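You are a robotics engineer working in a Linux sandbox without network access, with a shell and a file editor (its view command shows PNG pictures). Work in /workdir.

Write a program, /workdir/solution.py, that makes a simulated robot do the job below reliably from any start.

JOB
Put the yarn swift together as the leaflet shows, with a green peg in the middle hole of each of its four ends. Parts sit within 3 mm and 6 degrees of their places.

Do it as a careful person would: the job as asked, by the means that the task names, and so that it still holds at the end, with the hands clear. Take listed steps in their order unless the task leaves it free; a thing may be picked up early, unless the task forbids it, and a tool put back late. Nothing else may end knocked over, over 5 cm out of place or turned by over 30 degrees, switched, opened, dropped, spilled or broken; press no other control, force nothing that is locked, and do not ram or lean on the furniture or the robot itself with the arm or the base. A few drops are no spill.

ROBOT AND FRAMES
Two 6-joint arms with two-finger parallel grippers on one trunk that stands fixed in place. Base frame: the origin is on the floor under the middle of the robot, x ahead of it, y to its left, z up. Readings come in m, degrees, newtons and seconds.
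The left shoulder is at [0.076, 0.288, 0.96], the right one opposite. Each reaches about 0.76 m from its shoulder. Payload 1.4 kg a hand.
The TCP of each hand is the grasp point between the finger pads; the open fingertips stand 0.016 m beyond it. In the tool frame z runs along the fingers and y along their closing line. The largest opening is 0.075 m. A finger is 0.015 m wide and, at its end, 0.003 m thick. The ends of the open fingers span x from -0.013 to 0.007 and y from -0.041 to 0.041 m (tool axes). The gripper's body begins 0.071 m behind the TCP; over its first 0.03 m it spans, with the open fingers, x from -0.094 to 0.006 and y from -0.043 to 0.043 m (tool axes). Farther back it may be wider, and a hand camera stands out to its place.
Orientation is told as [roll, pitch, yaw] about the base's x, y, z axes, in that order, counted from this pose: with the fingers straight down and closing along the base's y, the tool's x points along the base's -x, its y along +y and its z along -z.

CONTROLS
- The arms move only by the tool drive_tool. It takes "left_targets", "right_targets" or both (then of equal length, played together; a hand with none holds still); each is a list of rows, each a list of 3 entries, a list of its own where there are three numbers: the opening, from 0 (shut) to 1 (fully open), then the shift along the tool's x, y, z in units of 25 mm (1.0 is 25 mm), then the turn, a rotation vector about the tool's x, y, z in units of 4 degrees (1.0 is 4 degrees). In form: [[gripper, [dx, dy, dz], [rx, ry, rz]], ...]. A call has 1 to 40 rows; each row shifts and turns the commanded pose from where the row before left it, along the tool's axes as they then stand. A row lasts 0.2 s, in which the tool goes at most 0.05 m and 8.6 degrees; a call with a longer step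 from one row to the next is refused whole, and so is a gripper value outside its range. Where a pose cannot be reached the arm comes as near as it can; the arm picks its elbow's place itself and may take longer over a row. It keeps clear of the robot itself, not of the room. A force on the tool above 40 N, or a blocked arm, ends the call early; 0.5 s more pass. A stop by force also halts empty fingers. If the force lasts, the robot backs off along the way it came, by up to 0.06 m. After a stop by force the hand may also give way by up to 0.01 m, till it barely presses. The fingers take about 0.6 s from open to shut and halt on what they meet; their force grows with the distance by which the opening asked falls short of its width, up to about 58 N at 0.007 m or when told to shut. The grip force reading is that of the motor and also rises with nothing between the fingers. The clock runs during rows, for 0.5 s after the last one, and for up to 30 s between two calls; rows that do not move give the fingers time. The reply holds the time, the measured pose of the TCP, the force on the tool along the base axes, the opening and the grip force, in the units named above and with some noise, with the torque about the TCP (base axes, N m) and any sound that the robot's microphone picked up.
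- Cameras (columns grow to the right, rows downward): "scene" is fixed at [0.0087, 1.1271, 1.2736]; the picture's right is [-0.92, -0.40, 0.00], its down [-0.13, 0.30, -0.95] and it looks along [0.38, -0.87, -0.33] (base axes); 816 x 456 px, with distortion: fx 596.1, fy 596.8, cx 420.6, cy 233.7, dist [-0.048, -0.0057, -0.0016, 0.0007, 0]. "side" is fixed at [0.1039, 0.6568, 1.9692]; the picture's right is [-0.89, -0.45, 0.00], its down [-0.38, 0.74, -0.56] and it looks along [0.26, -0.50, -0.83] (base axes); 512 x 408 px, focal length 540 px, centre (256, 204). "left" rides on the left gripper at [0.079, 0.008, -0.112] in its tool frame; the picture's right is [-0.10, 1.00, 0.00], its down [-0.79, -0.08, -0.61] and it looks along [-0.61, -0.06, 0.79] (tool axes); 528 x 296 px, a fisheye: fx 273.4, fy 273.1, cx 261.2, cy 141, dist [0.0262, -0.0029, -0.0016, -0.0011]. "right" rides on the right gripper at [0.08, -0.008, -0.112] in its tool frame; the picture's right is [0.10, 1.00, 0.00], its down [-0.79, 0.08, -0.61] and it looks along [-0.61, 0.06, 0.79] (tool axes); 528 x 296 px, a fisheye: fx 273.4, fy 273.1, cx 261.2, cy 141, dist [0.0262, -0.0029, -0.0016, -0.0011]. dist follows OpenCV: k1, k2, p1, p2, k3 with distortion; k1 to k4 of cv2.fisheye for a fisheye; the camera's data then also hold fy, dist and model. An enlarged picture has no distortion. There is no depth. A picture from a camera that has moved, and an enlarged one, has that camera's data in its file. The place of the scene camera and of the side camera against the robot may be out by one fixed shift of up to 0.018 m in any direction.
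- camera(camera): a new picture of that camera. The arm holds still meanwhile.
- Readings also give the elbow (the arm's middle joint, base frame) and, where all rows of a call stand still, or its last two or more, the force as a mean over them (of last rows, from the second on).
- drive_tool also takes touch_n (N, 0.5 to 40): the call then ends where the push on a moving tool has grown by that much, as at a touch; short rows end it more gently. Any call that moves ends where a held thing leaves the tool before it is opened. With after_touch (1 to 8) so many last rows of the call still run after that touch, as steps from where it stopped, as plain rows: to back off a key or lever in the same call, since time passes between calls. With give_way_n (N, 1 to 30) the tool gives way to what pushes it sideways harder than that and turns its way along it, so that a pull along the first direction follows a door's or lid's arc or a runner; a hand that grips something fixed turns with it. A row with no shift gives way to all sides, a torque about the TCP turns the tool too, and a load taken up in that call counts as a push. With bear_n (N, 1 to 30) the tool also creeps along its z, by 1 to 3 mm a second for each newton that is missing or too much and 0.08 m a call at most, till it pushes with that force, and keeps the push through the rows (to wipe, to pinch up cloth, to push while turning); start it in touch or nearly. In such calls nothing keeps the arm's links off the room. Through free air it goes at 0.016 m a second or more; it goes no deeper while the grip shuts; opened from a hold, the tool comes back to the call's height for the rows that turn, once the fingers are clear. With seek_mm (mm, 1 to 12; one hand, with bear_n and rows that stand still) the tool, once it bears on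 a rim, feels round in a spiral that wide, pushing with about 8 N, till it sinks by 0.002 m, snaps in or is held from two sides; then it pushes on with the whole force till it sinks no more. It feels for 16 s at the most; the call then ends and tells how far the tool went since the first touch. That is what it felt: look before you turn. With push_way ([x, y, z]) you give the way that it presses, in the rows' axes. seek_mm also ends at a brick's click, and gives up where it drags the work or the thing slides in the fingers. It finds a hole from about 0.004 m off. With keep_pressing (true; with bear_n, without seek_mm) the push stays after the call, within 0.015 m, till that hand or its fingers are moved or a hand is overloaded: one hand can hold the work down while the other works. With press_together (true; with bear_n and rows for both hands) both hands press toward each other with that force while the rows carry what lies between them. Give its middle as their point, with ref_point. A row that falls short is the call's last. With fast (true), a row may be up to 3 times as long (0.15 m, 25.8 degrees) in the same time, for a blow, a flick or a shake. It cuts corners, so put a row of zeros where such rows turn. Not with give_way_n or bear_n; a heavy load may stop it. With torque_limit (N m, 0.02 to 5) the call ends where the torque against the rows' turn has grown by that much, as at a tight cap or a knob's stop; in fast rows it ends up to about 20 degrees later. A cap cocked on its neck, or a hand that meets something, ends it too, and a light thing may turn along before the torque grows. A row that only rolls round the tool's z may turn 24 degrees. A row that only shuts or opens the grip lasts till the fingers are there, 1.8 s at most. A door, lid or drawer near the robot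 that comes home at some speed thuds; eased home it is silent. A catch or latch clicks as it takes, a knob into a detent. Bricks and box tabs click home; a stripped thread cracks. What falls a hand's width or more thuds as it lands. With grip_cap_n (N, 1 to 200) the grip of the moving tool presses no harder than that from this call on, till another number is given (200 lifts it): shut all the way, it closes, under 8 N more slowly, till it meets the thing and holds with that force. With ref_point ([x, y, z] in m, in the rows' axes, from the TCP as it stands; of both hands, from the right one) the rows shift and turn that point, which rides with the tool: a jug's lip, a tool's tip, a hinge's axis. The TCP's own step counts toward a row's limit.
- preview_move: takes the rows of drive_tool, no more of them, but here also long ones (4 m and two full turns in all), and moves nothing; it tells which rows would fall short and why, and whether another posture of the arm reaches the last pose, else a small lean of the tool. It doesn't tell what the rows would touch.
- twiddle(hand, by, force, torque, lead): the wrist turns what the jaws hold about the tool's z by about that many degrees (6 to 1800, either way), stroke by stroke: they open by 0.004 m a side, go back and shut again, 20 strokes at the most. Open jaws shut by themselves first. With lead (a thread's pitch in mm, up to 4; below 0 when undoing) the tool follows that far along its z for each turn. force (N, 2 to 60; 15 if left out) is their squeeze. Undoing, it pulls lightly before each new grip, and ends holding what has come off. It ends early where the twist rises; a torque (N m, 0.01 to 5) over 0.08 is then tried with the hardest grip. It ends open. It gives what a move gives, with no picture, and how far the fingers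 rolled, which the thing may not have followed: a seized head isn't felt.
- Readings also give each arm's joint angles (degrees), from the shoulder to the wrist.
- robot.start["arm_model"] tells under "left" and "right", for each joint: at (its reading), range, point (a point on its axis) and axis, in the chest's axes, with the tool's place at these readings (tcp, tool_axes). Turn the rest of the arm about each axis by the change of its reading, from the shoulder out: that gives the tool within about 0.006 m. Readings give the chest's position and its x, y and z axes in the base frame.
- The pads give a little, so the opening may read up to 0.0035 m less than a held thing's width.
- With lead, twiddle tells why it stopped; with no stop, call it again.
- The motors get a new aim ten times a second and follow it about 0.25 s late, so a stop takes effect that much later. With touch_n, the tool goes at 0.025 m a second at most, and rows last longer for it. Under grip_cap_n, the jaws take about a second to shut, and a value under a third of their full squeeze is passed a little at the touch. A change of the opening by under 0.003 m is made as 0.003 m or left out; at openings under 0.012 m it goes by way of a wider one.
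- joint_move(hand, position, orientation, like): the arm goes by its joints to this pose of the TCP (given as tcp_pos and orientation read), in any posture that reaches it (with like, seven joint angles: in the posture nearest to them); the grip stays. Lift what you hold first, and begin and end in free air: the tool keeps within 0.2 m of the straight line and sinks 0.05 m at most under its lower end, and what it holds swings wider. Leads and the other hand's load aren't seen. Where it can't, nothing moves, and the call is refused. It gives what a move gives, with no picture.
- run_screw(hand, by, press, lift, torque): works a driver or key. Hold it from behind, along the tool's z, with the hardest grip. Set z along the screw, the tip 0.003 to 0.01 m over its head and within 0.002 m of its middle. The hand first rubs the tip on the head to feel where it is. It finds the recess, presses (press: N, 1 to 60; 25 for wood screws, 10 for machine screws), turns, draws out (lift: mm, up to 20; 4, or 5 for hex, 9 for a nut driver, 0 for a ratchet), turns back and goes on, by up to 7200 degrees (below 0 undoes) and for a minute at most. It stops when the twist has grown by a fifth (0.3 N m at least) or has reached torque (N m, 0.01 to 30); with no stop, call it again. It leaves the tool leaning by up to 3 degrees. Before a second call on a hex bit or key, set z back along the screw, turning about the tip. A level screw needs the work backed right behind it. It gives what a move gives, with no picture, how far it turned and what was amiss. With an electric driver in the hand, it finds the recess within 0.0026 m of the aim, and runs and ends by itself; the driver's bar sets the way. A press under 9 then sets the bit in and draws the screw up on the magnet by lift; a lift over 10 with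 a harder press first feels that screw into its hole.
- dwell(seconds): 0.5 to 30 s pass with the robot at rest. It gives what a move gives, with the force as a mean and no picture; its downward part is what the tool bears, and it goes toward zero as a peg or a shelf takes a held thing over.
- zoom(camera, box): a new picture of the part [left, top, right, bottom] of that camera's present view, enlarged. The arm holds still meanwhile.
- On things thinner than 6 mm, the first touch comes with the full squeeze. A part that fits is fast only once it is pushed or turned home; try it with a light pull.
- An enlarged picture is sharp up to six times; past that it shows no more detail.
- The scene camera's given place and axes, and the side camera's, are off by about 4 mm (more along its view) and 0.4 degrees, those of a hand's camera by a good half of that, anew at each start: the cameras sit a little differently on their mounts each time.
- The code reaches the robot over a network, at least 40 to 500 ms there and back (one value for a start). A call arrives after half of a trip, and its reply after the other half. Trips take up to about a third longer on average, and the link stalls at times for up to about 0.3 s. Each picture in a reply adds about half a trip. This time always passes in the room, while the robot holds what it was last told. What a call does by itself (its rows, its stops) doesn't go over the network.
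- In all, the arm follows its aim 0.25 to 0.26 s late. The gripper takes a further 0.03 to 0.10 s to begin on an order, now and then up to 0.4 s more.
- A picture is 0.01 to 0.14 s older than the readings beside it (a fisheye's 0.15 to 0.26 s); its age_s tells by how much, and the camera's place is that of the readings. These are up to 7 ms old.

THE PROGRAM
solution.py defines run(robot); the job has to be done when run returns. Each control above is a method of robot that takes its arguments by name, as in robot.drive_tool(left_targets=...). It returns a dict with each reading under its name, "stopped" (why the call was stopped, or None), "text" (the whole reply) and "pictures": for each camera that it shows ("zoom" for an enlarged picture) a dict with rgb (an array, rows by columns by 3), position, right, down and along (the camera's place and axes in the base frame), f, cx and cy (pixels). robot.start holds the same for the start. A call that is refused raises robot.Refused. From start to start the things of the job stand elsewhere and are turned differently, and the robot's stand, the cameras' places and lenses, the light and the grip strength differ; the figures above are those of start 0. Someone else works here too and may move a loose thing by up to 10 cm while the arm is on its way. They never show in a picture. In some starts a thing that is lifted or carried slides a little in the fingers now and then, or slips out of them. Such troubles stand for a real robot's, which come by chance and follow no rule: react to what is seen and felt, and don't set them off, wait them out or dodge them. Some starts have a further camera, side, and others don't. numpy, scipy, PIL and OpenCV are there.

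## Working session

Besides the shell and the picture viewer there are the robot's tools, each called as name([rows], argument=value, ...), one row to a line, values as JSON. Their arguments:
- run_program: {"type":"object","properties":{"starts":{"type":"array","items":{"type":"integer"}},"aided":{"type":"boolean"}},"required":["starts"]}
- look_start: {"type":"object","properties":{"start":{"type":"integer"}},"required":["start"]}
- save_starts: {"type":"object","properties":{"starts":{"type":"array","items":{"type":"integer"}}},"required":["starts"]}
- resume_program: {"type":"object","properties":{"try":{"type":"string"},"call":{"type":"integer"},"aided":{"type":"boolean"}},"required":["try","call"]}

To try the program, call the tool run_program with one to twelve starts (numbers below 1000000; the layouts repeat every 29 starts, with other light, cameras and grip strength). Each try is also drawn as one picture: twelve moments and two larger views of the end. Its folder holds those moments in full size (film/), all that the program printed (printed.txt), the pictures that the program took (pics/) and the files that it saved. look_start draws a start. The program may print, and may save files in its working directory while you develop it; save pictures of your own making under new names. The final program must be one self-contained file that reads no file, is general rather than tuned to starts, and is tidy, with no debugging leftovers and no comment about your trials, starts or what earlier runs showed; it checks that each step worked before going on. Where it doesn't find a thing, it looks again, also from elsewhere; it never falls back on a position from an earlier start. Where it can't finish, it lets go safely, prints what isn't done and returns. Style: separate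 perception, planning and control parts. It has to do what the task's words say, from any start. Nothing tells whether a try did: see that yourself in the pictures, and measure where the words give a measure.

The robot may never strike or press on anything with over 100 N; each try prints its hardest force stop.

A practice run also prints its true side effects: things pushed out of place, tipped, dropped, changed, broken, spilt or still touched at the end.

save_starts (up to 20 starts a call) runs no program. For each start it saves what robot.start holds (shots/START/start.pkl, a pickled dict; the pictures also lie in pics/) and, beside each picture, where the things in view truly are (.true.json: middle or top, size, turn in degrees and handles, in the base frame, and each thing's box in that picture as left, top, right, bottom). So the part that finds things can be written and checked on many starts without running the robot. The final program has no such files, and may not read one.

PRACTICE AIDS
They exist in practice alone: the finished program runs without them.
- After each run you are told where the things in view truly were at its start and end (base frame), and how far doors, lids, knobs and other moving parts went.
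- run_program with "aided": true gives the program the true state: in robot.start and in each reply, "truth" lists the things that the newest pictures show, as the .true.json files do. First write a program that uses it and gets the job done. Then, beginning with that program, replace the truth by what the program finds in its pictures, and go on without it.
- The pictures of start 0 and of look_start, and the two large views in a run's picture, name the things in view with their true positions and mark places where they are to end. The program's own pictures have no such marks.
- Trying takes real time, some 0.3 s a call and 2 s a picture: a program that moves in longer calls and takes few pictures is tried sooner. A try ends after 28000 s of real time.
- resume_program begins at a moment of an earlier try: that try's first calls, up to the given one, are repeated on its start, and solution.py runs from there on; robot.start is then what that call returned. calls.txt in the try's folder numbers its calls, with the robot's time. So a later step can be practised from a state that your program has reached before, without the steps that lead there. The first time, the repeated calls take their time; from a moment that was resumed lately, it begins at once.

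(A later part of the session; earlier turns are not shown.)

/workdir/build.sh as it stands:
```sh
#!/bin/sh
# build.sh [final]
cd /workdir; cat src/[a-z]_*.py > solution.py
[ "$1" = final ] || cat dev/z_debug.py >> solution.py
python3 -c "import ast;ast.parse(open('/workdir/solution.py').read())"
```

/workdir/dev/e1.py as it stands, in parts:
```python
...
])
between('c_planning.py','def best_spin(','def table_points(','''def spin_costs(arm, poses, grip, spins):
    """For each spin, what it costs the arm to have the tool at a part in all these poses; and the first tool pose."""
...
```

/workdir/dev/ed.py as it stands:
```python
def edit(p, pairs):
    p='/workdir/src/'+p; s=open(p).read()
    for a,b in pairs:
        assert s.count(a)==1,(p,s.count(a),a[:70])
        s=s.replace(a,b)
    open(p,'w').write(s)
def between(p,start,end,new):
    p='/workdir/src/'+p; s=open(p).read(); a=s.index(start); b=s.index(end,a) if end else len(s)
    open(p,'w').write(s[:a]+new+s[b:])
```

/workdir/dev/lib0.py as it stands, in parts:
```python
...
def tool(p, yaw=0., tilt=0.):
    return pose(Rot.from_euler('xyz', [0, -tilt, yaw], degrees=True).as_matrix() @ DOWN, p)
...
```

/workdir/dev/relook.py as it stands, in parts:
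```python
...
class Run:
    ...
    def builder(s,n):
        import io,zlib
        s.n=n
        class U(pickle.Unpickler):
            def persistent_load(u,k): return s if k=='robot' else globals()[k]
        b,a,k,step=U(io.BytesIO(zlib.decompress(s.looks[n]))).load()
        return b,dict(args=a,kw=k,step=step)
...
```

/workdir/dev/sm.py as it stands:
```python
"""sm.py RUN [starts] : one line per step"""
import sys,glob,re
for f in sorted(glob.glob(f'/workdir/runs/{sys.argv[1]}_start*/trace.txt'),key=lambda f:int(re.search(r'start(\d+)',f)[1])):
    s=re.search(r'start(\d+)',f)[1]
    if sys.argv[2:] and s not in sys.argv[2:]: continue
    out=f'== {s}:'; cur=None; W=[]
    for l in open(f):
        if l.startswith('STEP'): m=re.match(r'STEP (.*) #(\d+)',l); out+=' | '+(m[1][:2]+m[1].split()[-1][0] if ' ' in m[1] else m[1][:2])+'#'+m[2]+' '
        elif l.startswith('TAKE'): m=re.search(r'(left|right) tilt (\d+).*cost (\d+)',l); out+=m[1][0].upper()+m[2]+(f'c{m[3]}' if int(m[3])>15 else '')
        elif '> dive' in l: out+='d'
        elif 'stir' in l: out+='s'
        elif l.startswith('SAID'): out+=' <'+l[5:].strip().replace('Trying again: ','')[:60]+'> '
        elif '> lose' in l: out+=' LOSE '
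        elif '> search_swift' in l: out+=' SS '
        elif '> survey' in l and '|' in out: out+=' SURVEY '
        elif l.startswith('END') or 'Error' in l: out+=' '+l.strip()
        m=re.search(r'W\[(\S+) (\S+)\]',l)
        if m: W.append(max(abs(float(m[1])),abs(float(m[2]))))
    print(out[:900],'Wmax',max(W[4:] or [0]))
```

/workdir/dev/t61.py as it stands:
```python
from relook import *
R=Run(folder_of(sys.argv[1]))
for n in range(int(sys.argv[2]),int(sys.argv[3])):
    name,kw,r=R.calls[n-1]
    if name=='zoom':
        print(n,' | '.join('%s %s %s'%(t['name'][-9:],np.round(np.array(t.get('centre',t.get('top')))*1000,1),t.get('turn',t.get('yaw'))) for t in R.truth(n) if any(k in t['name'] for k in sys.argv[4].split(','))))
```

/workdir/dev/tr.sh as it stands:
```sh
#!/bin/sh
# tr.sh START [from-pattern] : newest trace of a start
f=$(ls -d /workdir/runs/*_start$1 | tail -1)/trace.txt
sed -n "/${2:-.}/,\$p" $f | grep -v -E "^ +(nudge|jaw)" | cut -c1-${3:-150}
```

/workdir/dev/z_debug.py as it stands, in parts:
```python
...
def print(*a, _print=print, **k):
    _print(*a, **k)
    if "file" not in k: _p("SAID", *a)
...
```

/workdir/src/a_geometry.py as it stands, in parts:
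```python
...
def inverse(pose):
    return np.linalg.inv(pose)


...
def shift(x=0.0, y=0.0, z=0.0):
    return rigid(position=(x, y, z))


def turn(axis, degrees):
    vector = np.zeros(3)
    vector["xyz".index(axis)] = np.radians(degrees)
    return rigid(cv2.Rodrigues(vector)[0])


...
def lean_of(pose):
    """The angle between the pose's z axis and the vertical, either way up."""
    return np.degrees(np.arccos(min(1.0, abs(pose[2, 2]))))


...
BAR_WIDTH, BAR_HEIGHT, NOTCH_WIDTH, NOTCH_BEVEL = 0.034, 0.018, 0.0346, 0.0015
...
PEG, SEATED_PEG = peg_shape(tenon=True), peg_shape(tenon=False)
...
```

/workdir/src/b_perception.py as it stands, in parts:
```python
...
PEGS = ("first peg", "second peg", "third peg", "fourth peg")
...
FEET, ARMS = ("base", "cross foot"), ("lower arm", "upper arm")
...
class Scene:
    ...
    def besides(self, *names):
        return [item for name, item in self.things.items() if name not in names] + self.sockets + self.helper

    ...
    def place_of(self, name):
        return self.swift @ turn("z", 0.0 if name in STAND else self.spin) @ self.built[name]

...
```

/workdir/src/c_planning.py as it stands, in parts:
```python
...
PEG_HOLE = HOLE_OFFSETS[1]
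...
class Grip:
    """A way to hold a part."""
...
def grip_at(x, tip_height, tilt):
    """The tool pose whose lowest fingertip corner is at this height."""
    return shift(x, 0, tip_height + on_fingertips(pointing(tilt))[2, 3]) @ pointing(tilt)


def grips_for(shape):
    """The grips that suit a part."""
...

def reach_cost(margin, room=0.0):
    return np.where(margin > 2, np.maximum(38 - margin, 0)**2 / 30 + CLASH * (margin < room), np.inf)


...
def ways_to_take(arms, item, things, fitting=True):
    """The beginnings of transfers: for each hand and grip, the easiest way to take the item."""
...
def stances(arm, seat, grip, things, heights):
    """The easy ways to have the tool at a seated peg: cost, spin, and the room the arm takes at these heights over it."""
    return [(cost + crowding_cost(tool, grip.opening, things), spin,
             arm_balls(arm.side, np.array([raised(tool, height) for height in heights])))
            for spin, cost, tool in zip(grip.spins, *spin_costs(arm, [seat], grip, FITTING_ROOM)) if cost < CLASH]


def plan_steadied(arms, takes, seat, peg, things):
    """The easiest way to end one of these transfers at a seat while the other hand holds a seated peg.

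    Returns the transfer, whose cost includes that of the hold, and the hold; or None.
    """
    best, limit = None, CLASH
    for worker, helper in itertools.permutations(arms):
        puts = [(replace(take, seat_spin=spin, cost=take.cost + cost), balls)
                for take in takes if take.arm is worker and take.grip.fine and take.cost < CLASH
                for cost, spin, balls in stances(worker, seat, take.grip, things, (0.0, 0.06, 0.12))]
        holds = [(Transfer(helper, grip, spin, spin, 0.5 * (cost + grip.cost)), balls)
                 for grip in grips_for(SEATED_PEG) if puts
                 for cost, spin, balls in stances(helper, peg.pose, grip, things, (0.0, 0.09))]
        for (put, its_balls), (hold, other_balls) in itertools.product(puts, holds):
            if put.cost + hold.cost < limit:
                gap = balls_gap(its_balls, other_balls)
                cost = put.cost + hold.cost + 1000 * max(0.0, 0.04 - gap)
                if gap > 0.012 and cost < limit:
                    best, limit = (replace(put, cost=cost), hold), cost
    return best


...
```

```bash
cd /workdir; python3 dev/sm.py 041; dev/tr.sh 32 "STEP .* peg" 150 | awk '/STEP/{c++} c>=3' | head -60
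```

```text
== 14: | ba#18 L15 | crf#39 L15d | di#70  LOSE  SURVEY R42L15c19d | loa#152 L15d | upa#177 L15d | fop#207 L35 | sep#246 R42 | thp#301 R20d | fip#342 R35dd <The yarn swift is together.>  END real 932s cpu 85s calls 401 Wmax 8.0
== 29: | ba#15 L15 | crf#35 L15d | di#66 R28c59ds | loa#106 L15d | upa#134 L25ds | thp#169 R28 | fop#205 R20 | fip#241 R35d | sep#286 R20d <The yarn swift is together.>  END real 881s cpu 66s calls 331 Wmax 5.0
== 30: | ba#12 L15 | crf#35 L25d | di#62 R15c20d | loa#91 L15d | upa#118 L15d | fop#150 R20 | fip#186 R28 | sep#227 R20d | thp#266 R20d <The yarn swift is together.>  END real 816s cpu 64s calls 313 Wmax 5.0
== 31: | ba#12 L25 | crf#31 L15d | di#58 R28c36d | loa#89 L15ds | upa#125 L15d | fip#151 L28 | thp#188 L42 | sep#233 R28dd | fop#287 R35d <The yarn swift is together.>  END real 805s cpu 65s calls 330 Wmax 7.0
== 32: | ba#15 L15 | crf#35 L15d | di#70  LOSE R47c20L15c20d | loa#123 L15ds | upa#161 L25d | sep#201 R20 | fip#240 L42 | fop#284 R42 <the swift is not where it was.>  SS  <the swift is not where it was.>  SS  <the swift is not where it was.>  SS  <the swift is not where it was.>  SS  <the swift is not where it was.>  SS  <the swift is not where it was.>  SS  <the swift is not where it was.>  SS  <the swift is not where it was.>  SS  <the swift is not where it was.>  SS  <the swift is not where it was.>  SS  <the swift is not where it was.>  SS  <the swift is not where it was.>  <Not finished: the fourth peg does not sit in its place.>  END real 1033s cpu 86s calls 418 Wmax 5.0
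== 34: | ba#21 R15 | crf#40 L15d | di#68  LOSE  SURVEY  LOSE R42R15c20d | loa#165 L25ddss | upa#211 L15ds | thp#248 R20 | sep#285 R28 | fop#322 R20d | fip#369 R20d <The yarn swift is together.>  END real 955s cpu 82s calls 420 Wmax 12.0
== 35: | ba#12 L15 | crf#33 L25ds | di#69 R28c31d | loa#104 L15ds | upa#137 L15d | thp#169 R28 | fop#207 L28 | fip#280 R20d | sep#320 R20 <the swift is not where it was.>  SS  <the swift is not where it was.>  SS  <the swift is not where it was.>  SS  <the swift is not where it was.>  SS  LOSE  | thp#418  SURVEY  <Not finished: could not find the third peg.>  END real 1315s cpu 127s calls 550 Wmax 4.0
== 38: | ba#12 L15 | crf#35 L15dssd | di#79 R28c64d | loa#108 L15d | upa#136 L15d | thp#162 R28 | fip#202 R42 | fop#247 R20d | sep#288 R20ds <The yarn swift is together.>  END real 872s cpu 65s calls 339 Wmax 6.0
== 39: | ba#12  | crf#12 L15d | di#40 R15c20d | loa#71 L15ds | upa#106 L15d | fip#140 R20 | thp#185 R10 | sep#221 R20d | fop#264 R20d <The yarn swift is together.>  END real 837s cpu 65s calls 305 Wmax 4.0
== 40: | ba#21 R25 | crf#48 L25d | di#77  LOSE  SURVEY  LOSE R47c41R15c21d | loa#171 L25d | upa#205 L25ds | sep#238 R35 | thp#274 R42 | fip#343 R20d | fop#384 R28c19d <The yarn swift is together.>  END real 943s cpu 77s calls 427 Wmax 4.0
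== 41: | ba#12  | crf#12 L15d | di#41 R28c22 <the right hand was stopped (stopped in row 7 (right hand): t>  LOSE R28c22d | loa#93 L15d | upa#119 L15d | sep#143 R42 | thp#188 R35 | fip#235 R28dd | fop#288 R20d <The yarn swift is together.>  END real 974s cpu 63s calls 333 Wmax 3.0
== 42: | ba#12  | crf#12 L15d | di#47 R28c22d | loa#78 L15d | upa#111 L15ds | thp#146 R35 | sep#182 R20 | fop#224 R35dddddddd | fip#363 R20dd <The yarn swift is together.>  END real 1016s cpu 78s calls 420 Wmax 5.0
STEP fourth peg #284 seat [0.573 0.033 0.788] yaw 0 errors [0.1 0.1 0.0 0.9 1.1 8.4][4 3 0] [-0.2 0.4 0.2 -0.5 0.3 0.3][3 -3 2]
TAKE fourth peg #284 t=402.0 right tilt 42 x0 spins 330 45 cost 13 at [0.524 -0.281 0.764]
  #288 r p499 W[1 -2] grasp[1.4 -2.8 103.7][0.7 0.4 0.2]
  #290 r p399 p499 W[2 -1] grasp[-0.3 0.1 63.0][0.2 0.5 -0.1]
  #292 r p467 W[1 -2] grasp[1.8 0.6 1.6][0.1 -0.2 -0.1]
  #294 r p468 W[1 -1] grasp[-0.6 -0.5 -0.7][-0.2 0.0 0.3]
  #297 r p398 p484 W[2 -2] h-5.1 m[98.5 -300.6] l0.6 t0.0 above-5.5
   > steady second peg left tilt 35 spin 315
  #300 l p199 p295 ba92 ft91 lo98 up99 W[0 -2]
  #302 l p199 p299 ba90 ft99 lo99 up98 W[0 -1]
  #304 l p280 ba91 ft99 lo97 up99 W[0 -0]
  #307 r p199 p483 up99 W[-0 -2] h114.3 m[-2.4 -1.7] l0.8 t0.0 above114.3
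  #308 r p199 p484 up99 W[1 1] h112.8 m[-2.7 -2.4] l0.7 t0.0 above112.8
SAID Trying again: the swift is not where it was.
   > recover
   > search_swift
  #314 r p199 p299 p484 ba92 ft90 lo99 up99 W[1 -0] h192.9 m[-285.3 66.7] l16.5 t0.0 above193.4
   > steady second peg left tilt 35 spin 0
  #317 l p199 p299 ba83 ft99 lo99 up98 W[0 -1]
  #319 l p199 p299 ba88 ft99 lo99 up98 W[0 -2]
  #321 l p297 ba95 ft99 lo97 up99 W[1 -1]
  #324 r p199 p484 up99 W[1 -2] h117.0 m[-2.4 4.5] l0.1 t0.0 above117.0
  #325 r p199 p484 up99 W[0 -3] h117.2 m[-1.3 4.6] l0.1 t0.0 above117.2
SAID Trying again: the swift is not where it was.
   > recover
   > search_swift
  #331 r p199 p299 p483 ba98 ft93 lo99 up99 W[1 -2] h192.7 m[-288.1 64.2] l16.6 t0.0 above193.4
   > steady second peg left tilt 35 spin 0
  #334 l p199 p299 ba87 ft99 lo99 up97 W[1 -2]
  #336 l p199 p299 ba92 ft99 lo99 up97 W[0 -2]
  #338 l p292 ba99 ft99 lo97 up96 W[1 -1]
  #341 r p199 p484 up99 W[1 -2] h117.8 m[-0.9 2.8] l0.3 t0.0 above117.8
  #342 r p199 p484 up99 W[1 -2] h117.8 m[-0.9 2.9] l0.3 t0.0 above117.8
SAID Trying again: the swift is not where it was.
   > recover
   > search_swift
  #348 r p199 p299 p484 ba96 ft90 lo99 up99 W[1 -2] h193.1 m[-287.5 63.9] l16.4 t0.0 above193.8
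   > steady second peg left tilt 35 spin 0
  #351 l p199 p299 ba92 ft99 lo99 up98 W[1 -2]
  #353 l p199 p299 ba88 ft99 lo99 up98 W[1 -2]
  #355 l p297 ba97 ft99 W[1 -2]
  #357 l p292 ba97 ft99 lo97 up94 W[1 -1]
  #360 r p199 p484 up99 W[1 -2] h117.1 m[-0.9 3.6] l0.1 t0.0 above117.1
  #361 r p199 p484 up99 W[1 -3] h116.9 m[-0.8 3.8] l0.1 t0.0 above116.9
SAID Trying again: the swift is not where it was.
   > recover
   > search_swift
  #367 r p199 p299 p484 ba99 ft90 lo99 up99 W[0 -2] h193.4 m[-286.2 63.9] l16.1 t0.0 above194.2
  #369 r p484 W[1 -5] h120.3 m[-0.1 0.4] l0.6 t0.0 above119.8
  #370 r p484 W[1 -5] h120.4 m[-0.0 0.4] l0.6 t0.0 above119.8
SAID Trying again: the swift is not where it was.
   > recover
   > search_swift
  #373 r p199 p299 p484 ba98 ft93 lo99 up99 W[1 -2] h192.1 m[-289.3 64.6] l16.7 t0.0 above192.8
  #375 r p484 W[1 -5] h121.0 m[-0.2 1.2] l0.7 t0.0 above120.4
  #376 r p484 W[1 -5] h121.0 m[-0.2 1.2] l0.7 t0.0 above120.4
SAID Trying again: the swift is not where it was.
   > recover
   > search_swift
  #379 r p199 p299 p483 ba91 ft93 lo99 up99 W[1 -2] h193.1 m[-289.2 62.4] l16.6 t0.0 above193.9
```

```bash
cd /workdir; dev/tr.sh 35 "STEP .* peg" 130 | awk '/STEP/{c++} c>=2' | head -120
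```

```text
STEP fourth peg #207 seat [0.486 0.104 0.788] yaw 30 errors [-0.0 0.2 -0.3 4.2 -0.2 2.0][16 3 -3] [-0.0 0.4 0.2 -7.1 -2.1 3.1][-27
TAKE fourth peg #207 t=322.6 left tilt 28 x0 spins 300 285 cost 2 at [0.343 -0.160 0.764]
  #211 l p193 p298 p499 lo99 W[-1 -1] grasp[-1.8 3.7 103.9][0.7 -0.4 0.3]
  #213 l p199 p299 p499 W[-1 -2] grasp[-1.1 -1.7 60.9][-0.2 -0.4 -0.3]
  #215 l p485 W[-0 -1] grasp[-1.1 0.4 1.9][0.4 1.7 0.1]
  #218 l p199 p299 p489 W[-0 -2] h10.4 m[152.6 -258.5] l1.4 t0.0 above10.4 hand[2.5 -0.3 -1.5][-0.4 -2.8 -0.1]
  #220 l p485 ft99 lo99 up99 W[-0 1] h116.5 m[-0.4 -3.4] l0.3 t0.0 above116.1 hand[2.7 -0.5 -1.6][-0.2 -2.9 -0.1]
   > plug_in
  #221 l p484 ba99 lo99 W[-0 2] h118.0 m[-2.1 -2.7] l2.8 t0.0 above118.0
  #222 l p491 ba58 ft99 lo99 up99 W[-0 2] h119.6 m[-4.4 -3.2] l3.5 t0.0 above119.3
  #224 l p484 ba84 lo99 up99 W[-0 2] h48.6 m[1.6 1.3] l0.9 t0.0 above48.3
  #226 l p483 up99 W[-0 1] h25.1 m[-0.8 1.2] l0.4 t0.0 above24.9
  #228 l p480 up99 W[-1 1] h18.2 m[-1.8 0.3] l0.4 t0.0 above17.9
  #230 l p482 up99 W[-1 -0] h19.6 m[1.4 0.7] l0.5 t0.0 above19.5
  #232 l p482 up99 W[-1 -0] h19.4 m[0.2 1.5] l0.3 t0.0 above19.0
  #234 l p479 up99 W[-1 -0] h19.2 m[-0.8 -0.8] l0.2 t0.0 above18.9
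  #236 l p484 up99 W[-0 1] h19.8 m[2.6 -0.0] l0.3 t0.0 above19.6
  #238 l p482 up99 W[-1 2] h18.0 m[-2.8 -1.3] l0.3 t0.0 above17.9
  #240 l p484 up99 W[-0 1] h20.8 m[0.9 0.1] l0.3 t0.0 above20.4
  #242 l p480 up99 W[-0 1] h18.5 m[1.4 -0.8] l0.1 t0.0 above18.2
  #244 l p482 up99 W[-0 1] h19.0 m[-1.3 0.6] l0.3 t0.0 above19.0
  #246 l p480 up99 W[-1 1] h19.0 m[-0.2 0.9] l0.2 t0.0 above18.8
  #248 l p479 up99 W[-1 0] h17.4 m[1.0 -0.5] l0.2 t0.0 above17.0
  #250 l p490 up99 W[-1 1] h16.1 m[-1.8 0.1] l1.7 t0.0 above15.8
  #252 l p497 up99 W[-0 2] h13.9 m[-1.1 -0.1] l0.5 t0.0 above13.8
  #254 l p497 up99 W[-1 1] h11.3 m[-0.9 -0.1] l0.1 t0.0 above10.9
  #256 l p499 up99 W[-1 1] h9.1 m[-0.9 -0.1] l0.1 t0.0 above8.7 spin-1.5
  #258 l p499 up99 W[-1 1] h6.9 m[-0.8 0.3] l0.7 t0.0 above6.1
  #260 l p496 up99 W[-0 1] h6.3 m[-0.9 0.4] l1.5 t0.0 above4.0
  #262 l p494 up99 W[-1 2] h5.8 m[-0.8 0.3] l0.4 t0.0 above5.1
  #264 l p496 up99 W[-1 2] h5.7 m[-0.9 0.4] l1.8 t0.0 above2.4
  #266 l p498 up99 W[-0 1] h5.6 m[-0.9 0.2] l0.3 t0.0 above5.7
  #268 l p496 up99 W[-1 1] h5.5 m[-0.9 0.3] l1.8 t0.0 above2.5
  #270 l p496 up99 W[-1 2] h5.6 m[-0.9 0.3] l1.7 t0.0 above2.9
  #272 l p494 up99 W[-1 2] h5.5 m[-0.9 0.1] l0.5 t0.0 above4.3
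  #274 l p498 up99 W[-0 1] h5.4 m[-0.9 0.1] l0.5 t0.0 above5.7
   > let_go
  #277 l 
   !! 278 heard: thud
  #280 l p499 lo90 up98 W[0 2] h0.7 m[-0.3 0.0] l1.1 t0.0 spin4.0
STEP first peg #280 seat [0.302 -0.002 0.789] yaw 37 errors [0.1 0.3 -0.3 4.1 -0.2 1.9][16 3 -3] [0.1 0.4 0.1 -7.1 -2.1 3.1][-27 4
TAKE first peg #280 t=423.5 right tilt 20 x0 spins 15 15 cost 1 at [0.447 -0.261 0.764]
  #284 r p196 W[-1 -2] grasp[0.8 -1.5 104.8][0.5 0.3 -0.1] spin4.0
  #286 r p195 W[-1 -2] grasp[3.1 -0.2 64.9][0.1 -0.5 -0.2] spin4.0
  #288 r p198 p299 W[-1 -3] grasp[0.3 -0.3 1.1][-0.0 0.1 0.3] spin4.0
  #291 r p199 p299 W[-1 -2] h12.6 m[66.0 -286.9] l0.3 t0.0 above13.5 spin4.0
   > steady fourth peg left tilt 20 spin 300
  #294 l p499 ba59 lo99 up99 W[-1 1] spin4.6
  #296 l p499 ba76 lo94 up97 W[-1 1] spin6.0
  #298 l p499 ft99 lo99 up96 W[-1 1] spin8.4
  #300 l p499 ft99 lo99 up96 W[-1 2] spin8.4
  #303 r p199 ba96 ft72 lo99 up99 W[-1 1] h115.4 m[-0.8 4.7] l0.6 t0.0 above115.5 spin8.6
  #305 r p198 ba94 ft70 lo99 up99 W[-0 -0] h41.0 m[1.6 1.2] l0.3 t0.0 above41.5 spin8.1
  #307 r p198 ba99 ft70 lo99 up99 W[-1 -1] h22.7 m[0.5 -0.4] l0.1 t0.0 above23.0 spin8.4
   > dive [0.0 0.0]
  #309 r p197 ba97 ft71 lo94 up99 W[-1 0] h14.9 m[-0.3 -0.2] l0.3 t0.0 above15.3 spin8.3
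  #311 r p195 ba95 ft81 lo99 up98 W[-2 1] h10.5 m[-0.1 -0.2] l0.2 t0.0 above10.6 spin8.8
   > sink
    press 4
  #314 r p196 ba99 ft86 lo99 up99 W[-2 1] h0.2 m[-0.0 0.1] l0.1 t0.0 above-0.2 spin8.5
   > let_go
  #320 r p198 ba99 ft83 lo99 up98 W[-1 0] h1.3 m[-0.6 -0.0] l0.5 t0.0 spin8.1
STEP second peg #320 seat [0.449 -0.025 0.788] yaw -53 errors [-0.0 0.3 -0.3 4.1 -0.2 1.9][16 3 -3] [0.1 0.4 0.2 -7.1 -2.2 3.0][-2
TAKE second peg #320 t=493.0 right tilt 20 x0 spins 0 90 cost 3 at [0.343 -0.261 0.764]
  #323 r p295 W[-1 -3] grasp[1.5 1.9 103.8][1.0 -0.1 -0.1] spin8.1
  #325 r p297 W[-2 -2] grasp[-0.4 -0.7 60.9][0.2 0.4 0.0] spin8.1
  #327 r p299 W[-2 -1] grasp[0.3 -1.4 1.7][0.0 0.5 0.4] spin8.1
  #329 r p299 W[-2 -1] grasp[1.3 -0.7 1.3][-0.2 -0.5 -0.2] spin8.1
  #332 r p298 W[-2 -1] h14.6 m[-118.1 -230.9] l0.4 t0.0 above14.8 spin8.1
   > steady third peg left tilt 20 spin 15
  #335 l p199 p499 ba84 ft97 lo99 up99 W[-1 0] spin8.2
SAID Trying again: the swift is not where it was.
   > recover
   > search_swift
  #342 r p199 p299 p499 ba98 ft70 lo99 up95 W[-0 -0] h206.1 m[-158.5 107.0] l4.2 t0.0 above206.1 spin8.5
   > steady third peg left tilt 20 spin 0
  #345 l p199 p499 ba90 ft97 lo99 up98 W[-1 -0] spin8.1
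SAID Trying again: the swift is not where it was.
   > recover
   > search_swift
  #352 r p199 p298 p499 ba94 ft74 lo99 up95 W[1 -1] h206.8 m[-157.7 108.1] l4.2 t0.0 above206.9 spin8.6
   > steady third peg left tilt 20 spin 0
  #355 l p199 p499 ba91 ft97 lo99 up98 W[-1 -1] spin8.2
SAID Trying again: the swift is not where it was.
   > recover
   > search_swift
  #362 r p199 p299 p499 ba95 ft77 lo99 up95 W[0 -1] h207.6 m[-157.4 106.9] l4.1 t0.0 above207.7 spin8.5
   > steady third peg left tilt 20 spin 0
  #365 l p199 p499 ba91 ft97 lo99 up99 W[-0 -0] spin8.2
SAID Trying again: the swift is not where it was.
   > recover
   > search_swift
  #372 r p199 p299 p499 ba98 ft65 lo99 up94 W[0 -1] h207.9 m[-156.6 106.1] l4.1 t0.0 above207.9 spin8.5
  #374 r p299 p499 ba84 ft74 lo99 up99 W[0 -1] h120.5 m[-0.3 2.5] l0.2 t0.0 above120.2 spin8.6
   > plug_in
  #375 r p298 p499 ft99 up99 W[0 -1] h120.2 m[-0.5 2.6] l0.1 t0.0 above120.2 spin8.5
  #376 r p299 p499 ba82 ft75 lo99 up99 W[0 -1] h120.4 m[-0.2 2.5] l0.2 t0.0 above120.2 spin8.5
  #378 r p299 p496 ft99 lo99 up99 W[-0 -1] h49.4 m[2.8 -2.3] l0.6 t0.0 above49.0 spin8.6
  #380 r p291 p499 ft99 lo99 up99 W[-2 -0] h25.6 m[0.4 -3.5] l0.5 t0.0 above24.8 spin8.7
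  #382 r p294 p499 ft99 lo99 up99 W[-2 1] h17.1 m[-1.4 -0.1] l0.2 t0.0 above17.2 spin8.4
  #384 r p298 p499 ft99 lo99 up99 W[-2 1] h17.9 m[1.7 0.3] l0.1 t0.0 above17.8 spin8.4
  #386 r p298 p499 ft99 lo99 up99 W[-1 0] h18.7 m[-0.9 0.3] l0.2 t0.0 above18.5 spin8.4
  #388 r p295 p499 ft99 lo99 up99 W[-1 0] h18.7 m[-1.1 0.3] l0.2 t0.0 above18.5 spin8.5
  #390 r p298 p499 ft99 lo99 up99 W[-1 -0] h19.7 m[0.6 0.1] l0.2 t0.0 above19.6 spin8.5
  #392 r p299 p499 ft99 lo99 up99 W[-1 -0] h15.9 m[0.0 0.2] l0.6 t0.0 above15.8 spin8.5
  #394 r p298 p499 ft99 lo99 up99 W[-1 -0] h16.5 m[0.6 0.8] l0.0 t0.0 above16.3 spin8.7
  #396 r p299 p499 ft99 lo99 up99 W[-1 -1] h14.1 m[-0.2 -0.2] l0.2 t0.0 above13.9 spin8.9
  #398 r p299 p499 ft99 lo98 up99 W[-1 -0] h11.8 m[-0.1 0.1] l0.2 t0.0 above11.6 spin8.9
  #400 r p298 p498 ft99 lo99 up99 W[-2 -0] h8.2 m[-0.3 -0.2] l0.2 t0.0 above7.6 spin9.2
  #402 r p298 p499 ft99 lo99 up99 W[-2 0] h6.9 m[-0.3 -0.2] l0.5 t0.0 above6.9 spin6.3
  #404 r p297 p498 lo99 up98 W[-2 1] h4.3 m[-0.4 -0.1] l0.3 t0.0 above4.3 spin2.5
  #406 r p294 p499 ba99 ft99 lo99 up99 W[-2 0] h2.3 m[-0.4 -0.3] l0.4 t0.0 above2.3
  #408 r p298 p499 ba99 ft99 lo99 up99 W[-2 -0] h0.3 m[-0.4 -0.2] l0.3 t0.0 above0.2
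   > let_go
  #411 r p296 p499 ba80 lo99 up99 W[-1 0] h0.7 m[-0.5 -0.4] l0.2 t0.0
  #414 r p199 p299 p499 ba89 lo99 up97 W[-1 -1] h0.2 m[1.0 -0.6] l1.0 t0.0
  #416 r p199 p299 p494 ba97 ft83 lo99 up96 W[-1 -3] h-0.4 m[0.8 -0.2] l0.3 t0.0
  #418 r p199 p299 p498 ba91 ft96 lo99 up97 W[1 -1] h0.3 m[1.8 -0.9] l1.7 t0.0
   > lose third peg [337.5 150.8 788.0]
STEP third peg #418 seat [0.339 0.151 0.788] yaw -62 errors [0.0 0.3 -0.3 4.0 -0.2 1.9][16 3 -3] [0.1 0.2 0.3 -7.0 -2.0 3.2][-28 4
```

```bash
cd /workdir/dev; cat rat.py | head -20; python3 t61.py 35 268 282 peg,arm,base | cut -c1-330; sed -n '/#270 /,/#280 /p' ../runs/041_start35/trace.txt | cut -c1-140; cat x_base.py; cat xrun.sh; ls x*.py
```

```text
"""rat.py START from to : compact view of the swift's true state per call, beside the trace"""
from relook import *
import re
R=Run(folder_of(sys.argv[1])); tr={}
pend=[]
for line in open(R.folder+'/trace.txt'):
    m=re.match(r'  #(\d+) ',line)
    if m:
        h=re.search(r' h-?\d.*',line); tr[int(m[1])]=(' '.join(pend),h[0][:60] if h else ''); pend=[]
    elif re.match(r' +(>|stir|press|jaw)|STEP|TAKE|SAID',line): pend.append(' '.join(line.split()[:3]).replace('> ',''))
for n in range(int(sys.argv[2]),min(int(sys.argv[3]),len(R.calls))+1):
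    c=R.calls[n-1]; T=R.truth(n)
    b=[t for t in T if t['name'].endswith('base')]
    if not b: continue
    b=b[0]; o=np.array(b['centre'])
    arms=[t for t in T if t['name'].endswith('swift arm')]
    pegs=[t for t in T if 'yarn peg' in t['name'] and np.linalg.norm((t['centre']-o)[:2])<0.2]
    pegs.sort(key=lambda t:np.arctan2(*(t['centre']-o)[1::-1]))
    F=c[2].get('left_force') if 'left_targets' in c[1] else c[2].get('right_force') if 'right_targets' in c[1] else None
    print(n,c[0][0],'%6s'%(c[2].get('time_s') or ''),'b%d,%d'%tuple(np.round(o[:2]*1000)),' '.join('a%d/%d/%d'%(round(t['centre'][2]*1000)-779,t['yaw'],min(t['tilt'],180-t['tilt'])) for t in arms),
268 wift base [396.  50. 770.] -59.0 | swift arm [396.  50. 779.] -60.0 | swift arm [396.  50. 780.] 30.0 |  yarn peg [485. 105. 825.] -76.0 |  yarn peg [ 345. -259.  798.] -90.0 |  yarn peg [343. 141. 822.] -44.0 |  yarn peg [ 445. -259.  798.] -90.0 | peg board [ 445. -218.  752.] -90.0
270 wift base [396.  50. 770.] -59.0 | swift arm [396.  50. 779.] -60.0 | swift arm [396.  50. 780.] 30.0 |  yarn peg [485. 105. 825.] -76.0 |  yarn peg [ 345. -259.  798.] -90.0 |  yarn peg [343. 141. 822.] -44.0 |  yarn peg [ 445. -259.  798.] -90.0 | peg board [ 445. -218.  752.] -90.0
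272 wift base [396.  50. 770.] -59.0 | swift arm [396.  50. 779.] -60.0 | swift arm [396.  50. 779.] 30.0 |  yarn peg [485. 105. 827.] -76.0 |  yarn peg [ 345. -259.  798.] -90.0 |  yarn peg [343. 141. 822.] -44.0 |  yarn peg [ 445. -259.  798.] -90.0 | peg board [ 445. -218.  752.] -90.0
274 wift base [396.  50. 770.] -59.0 | swift arm [396.  50. 779.] -60.0 | swift arm [396.  50. 779.] 31.0 |  yarn peg [485. 106. 828.] -75.0 |  yarn peg [ 345. -259.  798.] -90.0 |  yarn peg [343. 141. 822.] -43.0 |  yarn peg [ 445. -259.  798.] -90.0 | peg board [ 445. -218.  752.] -90.0
277 wift base [394.  55. 770.] -59.0 | swift arm [395.  55. 779.] -44.0 | swift arm [395.  55. 780.] 46.0 |  yarn peg [467. 130. 825.] -100.0 |  yarn peg [ 345. -259.  798.] -90.0 |  yarn peg [319. 129. 824.] -9.0 |  yarn peg [ 445. -259.  798.] -90.0 | peg board [ 445. -218.  752.] -90.0
280 wift base [387.  59. 770.] -61.0 | swift arm [386.  59. 779.] -53.0 | swift arm [386.  59. 779.] 37.0 |  yarn peg [470. 122. 822.] -106.0 |  yarn peg [ 345. -259.  798.] -90.0 |  yarn peg [134. 347.   8.] 0.0 |  yarn peg [ 445. -259.  798.] -90.0 | peg board [ 445. -218.  752.] -90.0
  #270 l p496 up99 W[-1 2] h5.6 m[-0.9 0.3] l1.7 t0.0 above2.9
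     nudge err[1.1 -1.2 -0.1] lag[0.9 0.1 0.4] F[1 -1 -0] w14.6
  #272 l p494 up99 W[-1 2] h5.5 m[-0.9 0.1] l0.5 t0.0 above4.3
     nudge err[0.7 -0.9 1.7] lag[0.6 0.1 1.2] F[0 -1 -1] w14.6
  #274 l p498 up99 W[-0 1] h5.4 m[-0.9 0.1] l0.5 t0.0 above5.7
   > let_go
     jaw 40 -> 39.4
  #277 l 
   !! 278 heard: thud
  #280 l p499 lo90 up98 W[0 2] h0.7 m[-0.3 0.0] l1.1 t0.0 spin4.0
def show(tag):
    r=_STATE["last"]; T=r.get("truth") or []
    b=[t for t in T if t['name'].endswith('base')]
    if not b: return _p(tag,'no base')
    o=np.array(b[0]['centre']); arms=[t for t in T if t['name'].endswith('swift arm')]
    pegs=[t for t in T if 'yarn peg' in t['name'] and np.linalg.norm((t['centre']-o)[:2])<0.2]
    pegs.sort(key=lambda t:np.arctan2(*(t['centre']-o)[1::-1]))
    _p('X',_STATE['call'],tag,r.get('time_s') or '','b%d,%d'%tuple(np.round(o[:2]*1000)),' '.join('a%d/%d/%d'%(round(t['centre'][2]*1000)-779,t['yaw'],min(t['tilt'],180-t['tilt'])) for t in arms),
       ' '.join('p%d/%d/%d'%(round(t['centre'][2]*1000)-822,t['yaw'],t['tilt']) for t in pegs),*[s[0]+_f(r[s+'_force'],0) for s in SIDES if s+'_force' in r])
def watch(b,tag,n=3):
    for k in range(n): b.hand.wait(0.5); show(tag)
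Builder.withdraw=lambda self: None
#!/bin/sh
# xrun.sh RUNFOLDER CALL experiment.py
cd /workdir; python3 dev/resume.py $1 $2; cat dev/x_base.py dev/$3 >> solution.py; python3 -c "import ast;ast.parse(open('/workdir/solution.py').read())"
x1.py
x2.py
x3.py
x4.py
x5.py
x6.py
x_base.py
x_calib.py
```

```bash
cd /workdir/dev; cat t52.py; sed -n 260,345p ../src/a_geometry.py
```

```text
from relook import *
for f in sorted(glob.glob('/workdir/runs/035_start*')):
    R=Run(f)
    for n in sorted((k for k in R.looks if k<0),reverse=True):
        b,L=R.builder(n)
        if L['step'].name in PEGS: break
    sc=b.scene; sc.helper=[]; t=time.time(); steps=b.peg_steps(); t=time.time()-t
    out=[]
    for k,s in enumerate(steps):
        seat=b.level_seat(s); d=(seat-sc.swift)[:2,3]; o='%4.0f '%np.degrees(np.arctan2(d[1],d[0]))
        if k>1:
            plans=b.steadied(s,list(ways_to_take(b.arms,sc.things[s.name],sc.besides(s.name))))
            if plans:
                p,h=plans; T=sc.things[s.opposite].pose@turn('z',h.spin)@h.grip.tool; W=seat@turn('z',p.seat_spin)@p.grip.tool
                gap=balls_gap(arm_balls(h.arm.side,np.array([T,raised(T,.09)])),arm_balls(p.arm.side,np.array([W,raised(W,.06),raised(W,.12)])))
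                o+='%s%.0f d%.0f y%.0f m%.0f hold t%.0f d%.0f y%.0f m%.0f c%.0f gap%.0f'%(p.arm.side[0],lean_of(p.grip.tool),p.grip.depth*1000,wrap(yaw_of(W)-180),p.arm.margin(W),lean_of(h.grip.tool),h.grip.depth*1000,wrap(yaw_of(T)-180),h.arm.margin(T),p.cost,1000*gap)
            else: o+=' NOHOLD'
        else:
            p=plan_transfer(b.arms,sc.things[s.name],[seat],sc.besides(s.name)); o+='%s%.0f c%.0f'%(p.arm.side[0],lean_of(p.grip.tool),p.cost)
        out.append(o); sc.things[s.name]=Item(SEATED_PEG,seat); sc.built[s.name]=np.eye(4)
    print(f[-2:],np.round(sc.swift[:2,3],2),'%.0fs'%t,' |'.join(out))
BAR_WIDTH, BAR_HEIGHT, NOTCH_WIDTH, NOTCH_BEVEL = 0.034, 0.018, 0.0346, 0.0015
FOOT_LENGTH, ARM_LENGTH = 0.24, 0.32
BORE_RADIUS, HOLE_RADIUS, HOLE_OFFSETS = 0.0053, 0.005, (0.07, 0.105, 0.14)
PIN_RADIUS, PIN_TOP, PIN_BEVEL = 0.005, 0.051, 0.002
DISC_RADIUS, DISC_HEIGHT, DISC_BEVEL = 0.024, 0.012, 0.001
PEG_RADIUS, PEG_LENGTH, TENON_RADIUS, TENON_LENGTH = 0.0079, 0.085, 0.0048, 0.017
BOARD_SIZE, RAIL_TOP, SOCKET_TOP = (0.33, 0.25, 0.006), 0.014, 0.024

WOOD, DARK, GREEN, SHADED, WHITE, SLATE, STEEL = range(7)
EDGE = np.dtype([("point", float, 3), ("tangent", float, 3), ("face", float, 3),
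                 ("other_face", float, 3), ("colour", int), ("hole", bool), ("kind", int)])


def edge_samples(points, tangents, face, other_face, colour, hole=False):
    """Points along an edge between two faces; edges between like faces are of one kind."""
    samples = np.zeros(len(points), EDGE)
    for name, value in zip(EDGE.names, (points, tangents, face, other_face, colour, hole)):
        samples[name] = value
    samples["kind"] = hash((colour, *np.round(np.r_[samples["face"][0], samples["other_face"][0]], 2)))
    return samples


def straight_edge(start, end, face, other_face, colour, spacing=0.002):
    start, run = np.asarray(start, float), np.subtract(end, start)
    count = max(1, round(np.linalg.norm(run) / spacing))
    shares = (np.arange(count)[:, None] + 0.5) / count
    return edge_samples(start + shares * run, unit(run), face, other_face, colour)


def round_edge(centre, radius, face, other_face, colour, hole=False):
    """A circle about z; each of its two faces is given as (radial, axial) normal."""
    count = int(np.clip(radius / (0.00015 if colour in (GREEN, SHADED) else 0.00025), 20, 72))
    angles = (np.arange(count) + 0.5) * 2 * np.pi / count
    radial = np.c_[np.cos(angles), np.sin(angles), 0 * angles]
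    normals = [unit(out * radial + up * UP) for out, up in (face, other_face)]
    return edge_samples(centre + radius * radial, np.cross(UP, radial), *normals, colour, hole)


def hole_rims(x, radius, bottom, top, colour):
    return [round_edge((x, 0, z), radius, (0, way), (-1, 0), colour, hole=True)
            for z, way in ((bottom, -1), (top, 1))]


@dataclass(eq=False)
class Shape:
    """Sharp edges, and the solids (boxes, and cylinders about z) that a part is made of."""
    colour: int
    edges: np.ndarray
    boxes: list = field(default_factory=list)        # (low corner, high corner)
    cylinders: list = field(default_factory=list)    # (radius, bottom, top, colour)

    def bounds(self):
        return self.edges["point"].min(axis=0), self.edges["point"].max(axis=0)

    def outline(self, eye):
        """The edges, with the lines at which the cylinders curve out of sight."""
        pieces, distance = [self.edges], np.hypot(eye[0], eye[1])
        toward = unit([eye[0], eye[1], 0.0])
        for (radius, bottom, top, colour), sign in itertools.product(self.cylinders, (-1, 1)):
            if distance > radius:
                share = radius / distance
                out = share * toward + sign * np.sqrt(1 - share**2) * np.cross(UP, toward)
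                pieces.append(straight_edge(radius * out + bottom * UP, radius * out + top * UP,
                                            unit(out + 0.2 * toward), unit(out - 0.2 * toward),
                                            colour, spacing=0.001))
        return np.concatenate(pieces)

    def distance(self, points):
        """How far each point is from the part; below zero inside it."""
        gaps = [np.maximum(low - points, points - high) for low, high in self.boxes]
        gaps += [np.c_[np.hypot(points[:, 0], points[:, 1]) - radius,
                       np.maximum(bottom - points[:, 2], points[:, 2] - top)]
                 for radius, bottom, top, _ in self.cylinders]
        return np.min([np.linalg.norm(np.maximum(gap, 0), axis=1) + np.minimum(gap.max(axis=1), 0)
                       for gap in gaps], axis=0)

    def hides(self, points, eye):
        """Whether the sight line from each point to the eye passes through the part."""
        rays = eye - points
        rays[abs(rays) < 1e-9] = 1e-9
        hidden = np.zeros(len(points), bool)
        for low, high in self.boxes:
            a, b = (low - points) / rays, (high - points) / rays
            enter, leave = np.minimum(a, b).max(axis=1), np.maximum(a, b).min(axis=1)
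            hidden |= (leave > np.maximum(enter, 0)) & (enter < 1)
        for radius, bottom, top, _ in self.cylinders:
```

```bash
cd /workdir; python3 - <<'E'
import sys; sys.path.insert(0,'dev')
from ed import *
edit('c_planning.py',[
("def reach_cost(margin",'''def holds_for(item, seat):
    """The grips that steady the arm with this seat: on the peg at its other end, or on that end itself."""
    if item.shape is SEATED_PEG:
        return grips_for(SEATED_PEG)
    end = -np.sign((inverse(item.pose) @ seat)[0, 3])
    return [Grip(shift(end * offset) @ turn("z", yaw) @ grip_at(0.0, -0.0045, tilt), BAR_WIDTH, 0.052, 0.014, (0,),
                 ((tilt - 15) / 12)**2 + 100 * (0.135 - offset))
            for offset in (0.135, 0.11) for yaw in (0, 180) for tilt in (-10, 0, 10, 20, 30, 40)]


def reach_cost(margin'''),
('''def plan_steadied(arms, takes, seat, peg, things):
    """The easiest way to end one of these transfers at a seat while the other hand holds a seated peg.
''','''def plan_steadied(arms, takes, seat, handle, things):
    """The easiest way to end one of these transfers at a seat while the other hand holds the handle: a peg or an arm.
'''),
("for grip in grips_for(SEATED_PEG) if puts","for grip in holds_for(handle, seat) if puts"),
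("stances(helper, peg.pose, grip","stances(helper, handle.pose, grip"),
])
E
./build.sh; cd dev; cat > t63.py <<'E'
from relook import *
for f in sorted(glob.glob('/workdir/runs/035_start*')+glob.glob('/workdir/runs/041_start*')):
    R=Run(f)
    for n in sorted((k for k in R.looks if k<0),reverse=True):
        b,L=R.builder(n)
        if L['step'].name in PEGS: break
    sc=b.scene; sc.helper=[]; t=time.time()
    holes = [(shift(way * PEG_HOLE, 0, BAR_HEIGHT / 2), arm) for arm in ARMS for way in (-1, 1)]
    seats=[sc.place_of(a)@p for p,a in holes]
    pegs=sorted(PEGS, key=lambda name: np.linalg.norm(sc.things[name].place - sc.swift[:3, 3]))
    out=[]
    for k,(seat,(p,a)) in enumerate(zip(seats,holes)):
        d=(seat-sc.swift)[:2,3]; o='%4.0f '%np.degrees(np.arctan2(d[1],d[0]))
        things=sc.besides(*pegs[:2],a); takes=ways_to_take(b.arms,sc.things[pegs[1]],sc.besides(*pegs[:2]))
        plans=plan_steadied(b.arms,takes,seat,sc.things[a],things)
        o+= '%s%.0f h%.0f x%.0f c%.0f'%(plans[0].arm.side[0],lean_of(plans[0].grip.tool),lean_of(plans[1].grip.tool),abs(plans[1].grip.tool[0,3])*1000,plans[0].cost) if plans else 'none'
        out.append('%-24s'%o)
    print(f[-2:],np.round(sc.swift[:2,3],2),'%.0fs'%(time.time()-t),'|'.join(out))
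E
python3 t63.py
```

```text
14 [0.45 0.06] 1s  179 none               |  -1 r42 h40 x135 c29   | -91 r20 h20 x135 c1    |  89 l42 h20 x135 c22   
15 [ 0.4  -0.01] 2s -165 r35 h30 x135 c7    |  15 r42 h40 x110 c31   | -75 r20 h10 x135 c1    | 105 none               
16 [0.35 0.01] 2s  -90 r10 h10 x135 c1    |  90 l42 h10 x135 c9    |   0 r28 h20 x135 c3    |-180 r42 h20 x135 c10   
17 [0.45 0.06] 2s  180 none               |  -0 r42 h40 x135 c13   | -90 r20 h20 x135 c1    |  90 l35 h20 x135 c5    
30 [ 0.4  -0.02] 2s  104 none               | -76 r20 h10 x135 c1    |-166 r35 h30 x135 c7    |  14 r42 h40 x110 c26   
32 [0.47 0.03] 2s -179 none               |   1 l42 h40 x135 c19   | -89 r20 h20 x135 c1    |  91 l42 h20 x135 c8    
33 [ 0.51 -0.04] 1s -180 none               |   0 none               | -90 r20 h30 x135 c2    |  90 none               
34 [ 0.43 -0.06] 2s -165 r35 h40 x110 c39   |  15 none               | -75 r20 h10 x135 c1    | 105 none               
36 [0.36 0.01] 3s -150 r20 h20 x135 c2    |  30 l35 h20 x135 c4    | -60 r20 h10 x135 c1    | 120 l35 h10 x135 c9    
37 [0.38 0.01] 2s  123 l42 h20 x135 c11   | -57 r20 h10 x135 c1    |-147 r20 h20 x135 c2    |  33 l42 h10 x135 c9    
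40 [ 0.5  -0.03] 1s -165 none               |  15 none               | -75 r20 h20 x135 c1    | 105 none               
42 [0.45 0.01] 1s -180 r42 h40 x135 c87   |   0 r42 h40 x135 c12   | -90 r20 h20 x135 c1    |  90 none               
14 [0.45 0.06] 1s -180 none               |   0 r42 h40 x135 c21   | -90 r20 h10 x135 c1    |  90 l42 h20 x135 c22   
29 [ 0.45 -0.03] 1s -180 none               |   0 r42 h40 x135 c14   | -90 r20 h20 x135 c1    |  90 none               
30 [ 0.39 -0.02] 2s  105 none               | -75 r20 h10 x135 c1    |-165 r35 h30 x135 c6    |  15 r42 h40 x110 c27   
31 [0.45 0.08] 1s -180 none               |   0 l42 h40 x135 c23   | -90 r28 h20 x135 c3    |  90 l42 h30 x135 c11   
32 [0.47 0.03] 2s -179 none               |   1 l42 h40 x135 c19   | -89 r20 h20 x135 c1    |  91 l42 h20 x135 c8    
34 [ 0.43 -0.06] 2s -166 r35 h40 x110 c36   |  14 none               | -76 r20 h10 x135 c1    | 104 none               
35 [0.39 0.05] 3s  120 l28 h10 x135 c13   | -60 r20 h10 x135 c2    |-150 r28 h20 x135 c3    |  30 l28 h20 x135 c2    
38 [0.42 0.02] 1s  106 none               | -74 r20 h10 x135 c1    |-164 r42 h30 x135 c9    |  16 r42 h40 x135 c35   
39 [ 0.35 -0.07] 2s  -97 r10 h10 x135 c1    |  83 none               |  -7 r20 h20 x135 c2    | 173 r35 h30 x135 c36   
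40 [ 0.5  -0.03] 1s -166 none               |  14 none               | -76 r20 h20 x135 c1    | 104 none               
41 [0.44 0.04] 2s -170 r42 h30 x135 c25   |  10 l42 h20 x135 c36   | -80 r20 h10 x135 c1    | 100 l42 h30 x135 c37   
42 [0.45 0.01] 1s -180 r42 h40 x135 c87   |   0 r42 h40 x135 c11   | -90 r20 h20 x135 c1    |  90 none               
```

```bash
cd /workdir/dev; cat x6.py; cat resume.py; grep STEP ../runs/041_start35/trace.txt ../runs/041_start29/trace.txt | cut -c1-110
```

```text
def experiment(b):
    hand, scene = b.hand, b.scene
    step=[s for s in b.steps if s.name==b.load.name][0]; _STATE['step']=step
    for k in range(10):
        b.thread(step,b.measure(step)); show('threaded'); b.sink(step); show('sunk'); watch(b,'  wait',1)
        hand.nudge(b.tool_at(b.level_seat(step),0.012),pace=0.004); b.measure(step); hand.nudge(b.tool_at(b.level_seat(step),0.03),pace=0.004); show('  out')
        hand.move(raised(hand.pose,0.07)@shift(0.005*np.cos(k),0.005*np.sin(k)))
Builder.build=experiment
"""resume.py RUNFOLDER CALL : builds solution.py so that it goes on from the state after that call of the run (a step's start, or the call before a look)"""
import sys, pickle, base64, subprocess
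L=pickle.load(open(f'/workdir/runs/{sys.argv[1]}/rec.pkl','rb'))['looks']; n=int(sys.argv[2])
subprocess.run('/workdir/build.sh')
open('/workdir/solution.py','a').write('_RESUME = %r\n'%base64.b64encode(L[-n] if -n in L else L[n+1]).decode())
../runs/041_start35/trace.txt:STEP base #12 seat [0.390 0.045 0.749] yaw 120 errors [0.0 0.1 0.2 3.6 -0.5 1.3]
../runs/041_start35/trace.txt:STEP cross foot #33 seat [0.391 0.047 0.749] yaw 30 errors [-0.0 0.2 0.3 3.5 -0.
../runs/041_start35/trace.txt:STEP disc #69 seat [0.391 0.047 0.764] yaw -60 errors [-0.2 0.3 -0.4 4.2 -0.2 1.
../runs/041_start35/trace.txt:STEP lower arm #104 seat [0.394 0.050 0.779] yaw -59 errors [-0.1 0.3 -0.4 4.1 -
../runs/041_start35/trace.txt:STEP upper arm #137 seat [0.395 0.051 0.780] yaw 30 errors [-0.1 0.2 -0.3 4.2 -0
../runs/041_start35/trace.txt:STEP third peg #169 seat [0.342 0.140 0.788] yaw -60 errors [-0.0 0.2 -0.3 4.1 -
../runs/041_start35/trace.txt:STEP fourth peg #207 seat [0.486 0.104 0.788] yaw 30 errors [-0.0 0.2 -0.3 4.2 -
../runs/041_start35/trace.txt:STEP first peg #280 seat [0.302 -0.002 0.789] yaw 37 errors [0.1 0.3 -0.3 4.1 -0
../runs/041_start35/trace.txt:STEP second peg #320 seat [0.449 -0.025 0.788] yaw -53 errors [-0.0 0.3 -0.3 4.1
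../runs/041_start35/trace.txt:STEP third peg #418 seat [0.339 0.151 0.788] yaw -62 errors [0.0 0.3 -0.3 4.0 -0
../runs/041_start29/trace.txt:STEP base #15 seat [0.450 -0.030 0.749] yaw 0 errors [0.0 -0.2 0.0 2.3 0.2 -1.6]
../runs/041_start29/trace.txt:STEP cross foot #35 seat [0.450 -0.031 0.749] yaw 90 errors [0.1 0.5 -0.0 1.7 0.
../runs/041_start29/trace.txt:STEP disc #66 seat [0.448 -0.031 0.764] yaw 0 errors [-0.1 0.4 -0.1 1.9 0.5 -1.5
../runs/041_start29/trace.txt:STEP lower arm #106 seat [0.451 -0.026 0.779] yaw 0 errors [-0.1 0.4 -0.1 1.9 0.
../runs/041_start29/trace.txt:STEP upper arm #134 seat [0.452 -0.027 0.780] yaw 90 errors [-0.1 0.5 -0.0 1.8 0
../runs/041_start29/trace.txt:STEP third peg #169 seat [0.452 0.080 0.788] yaw 90 errors [-0.1 0.4 0.1 1.7 0.5
../runs/041_start29/trace.txt:STEP fourth peg #205 seat [0.346 -0.027 0.788] yaw 0 errors [-0.2 0.4 0.1 1.7 0.
../runs/041_start29/trace.txt:STEP first peg #241 seat [0.555 -0.028 0.787] yaw -0 errors [-0.2 0.4 0.1 1.7 0.
../runs/041_start29/trace.txt:STEP second peg #286 seat [0.452 -0.131 0.788] yaw 90 errors [-0.2 0.3 0.2 1.7 0
```

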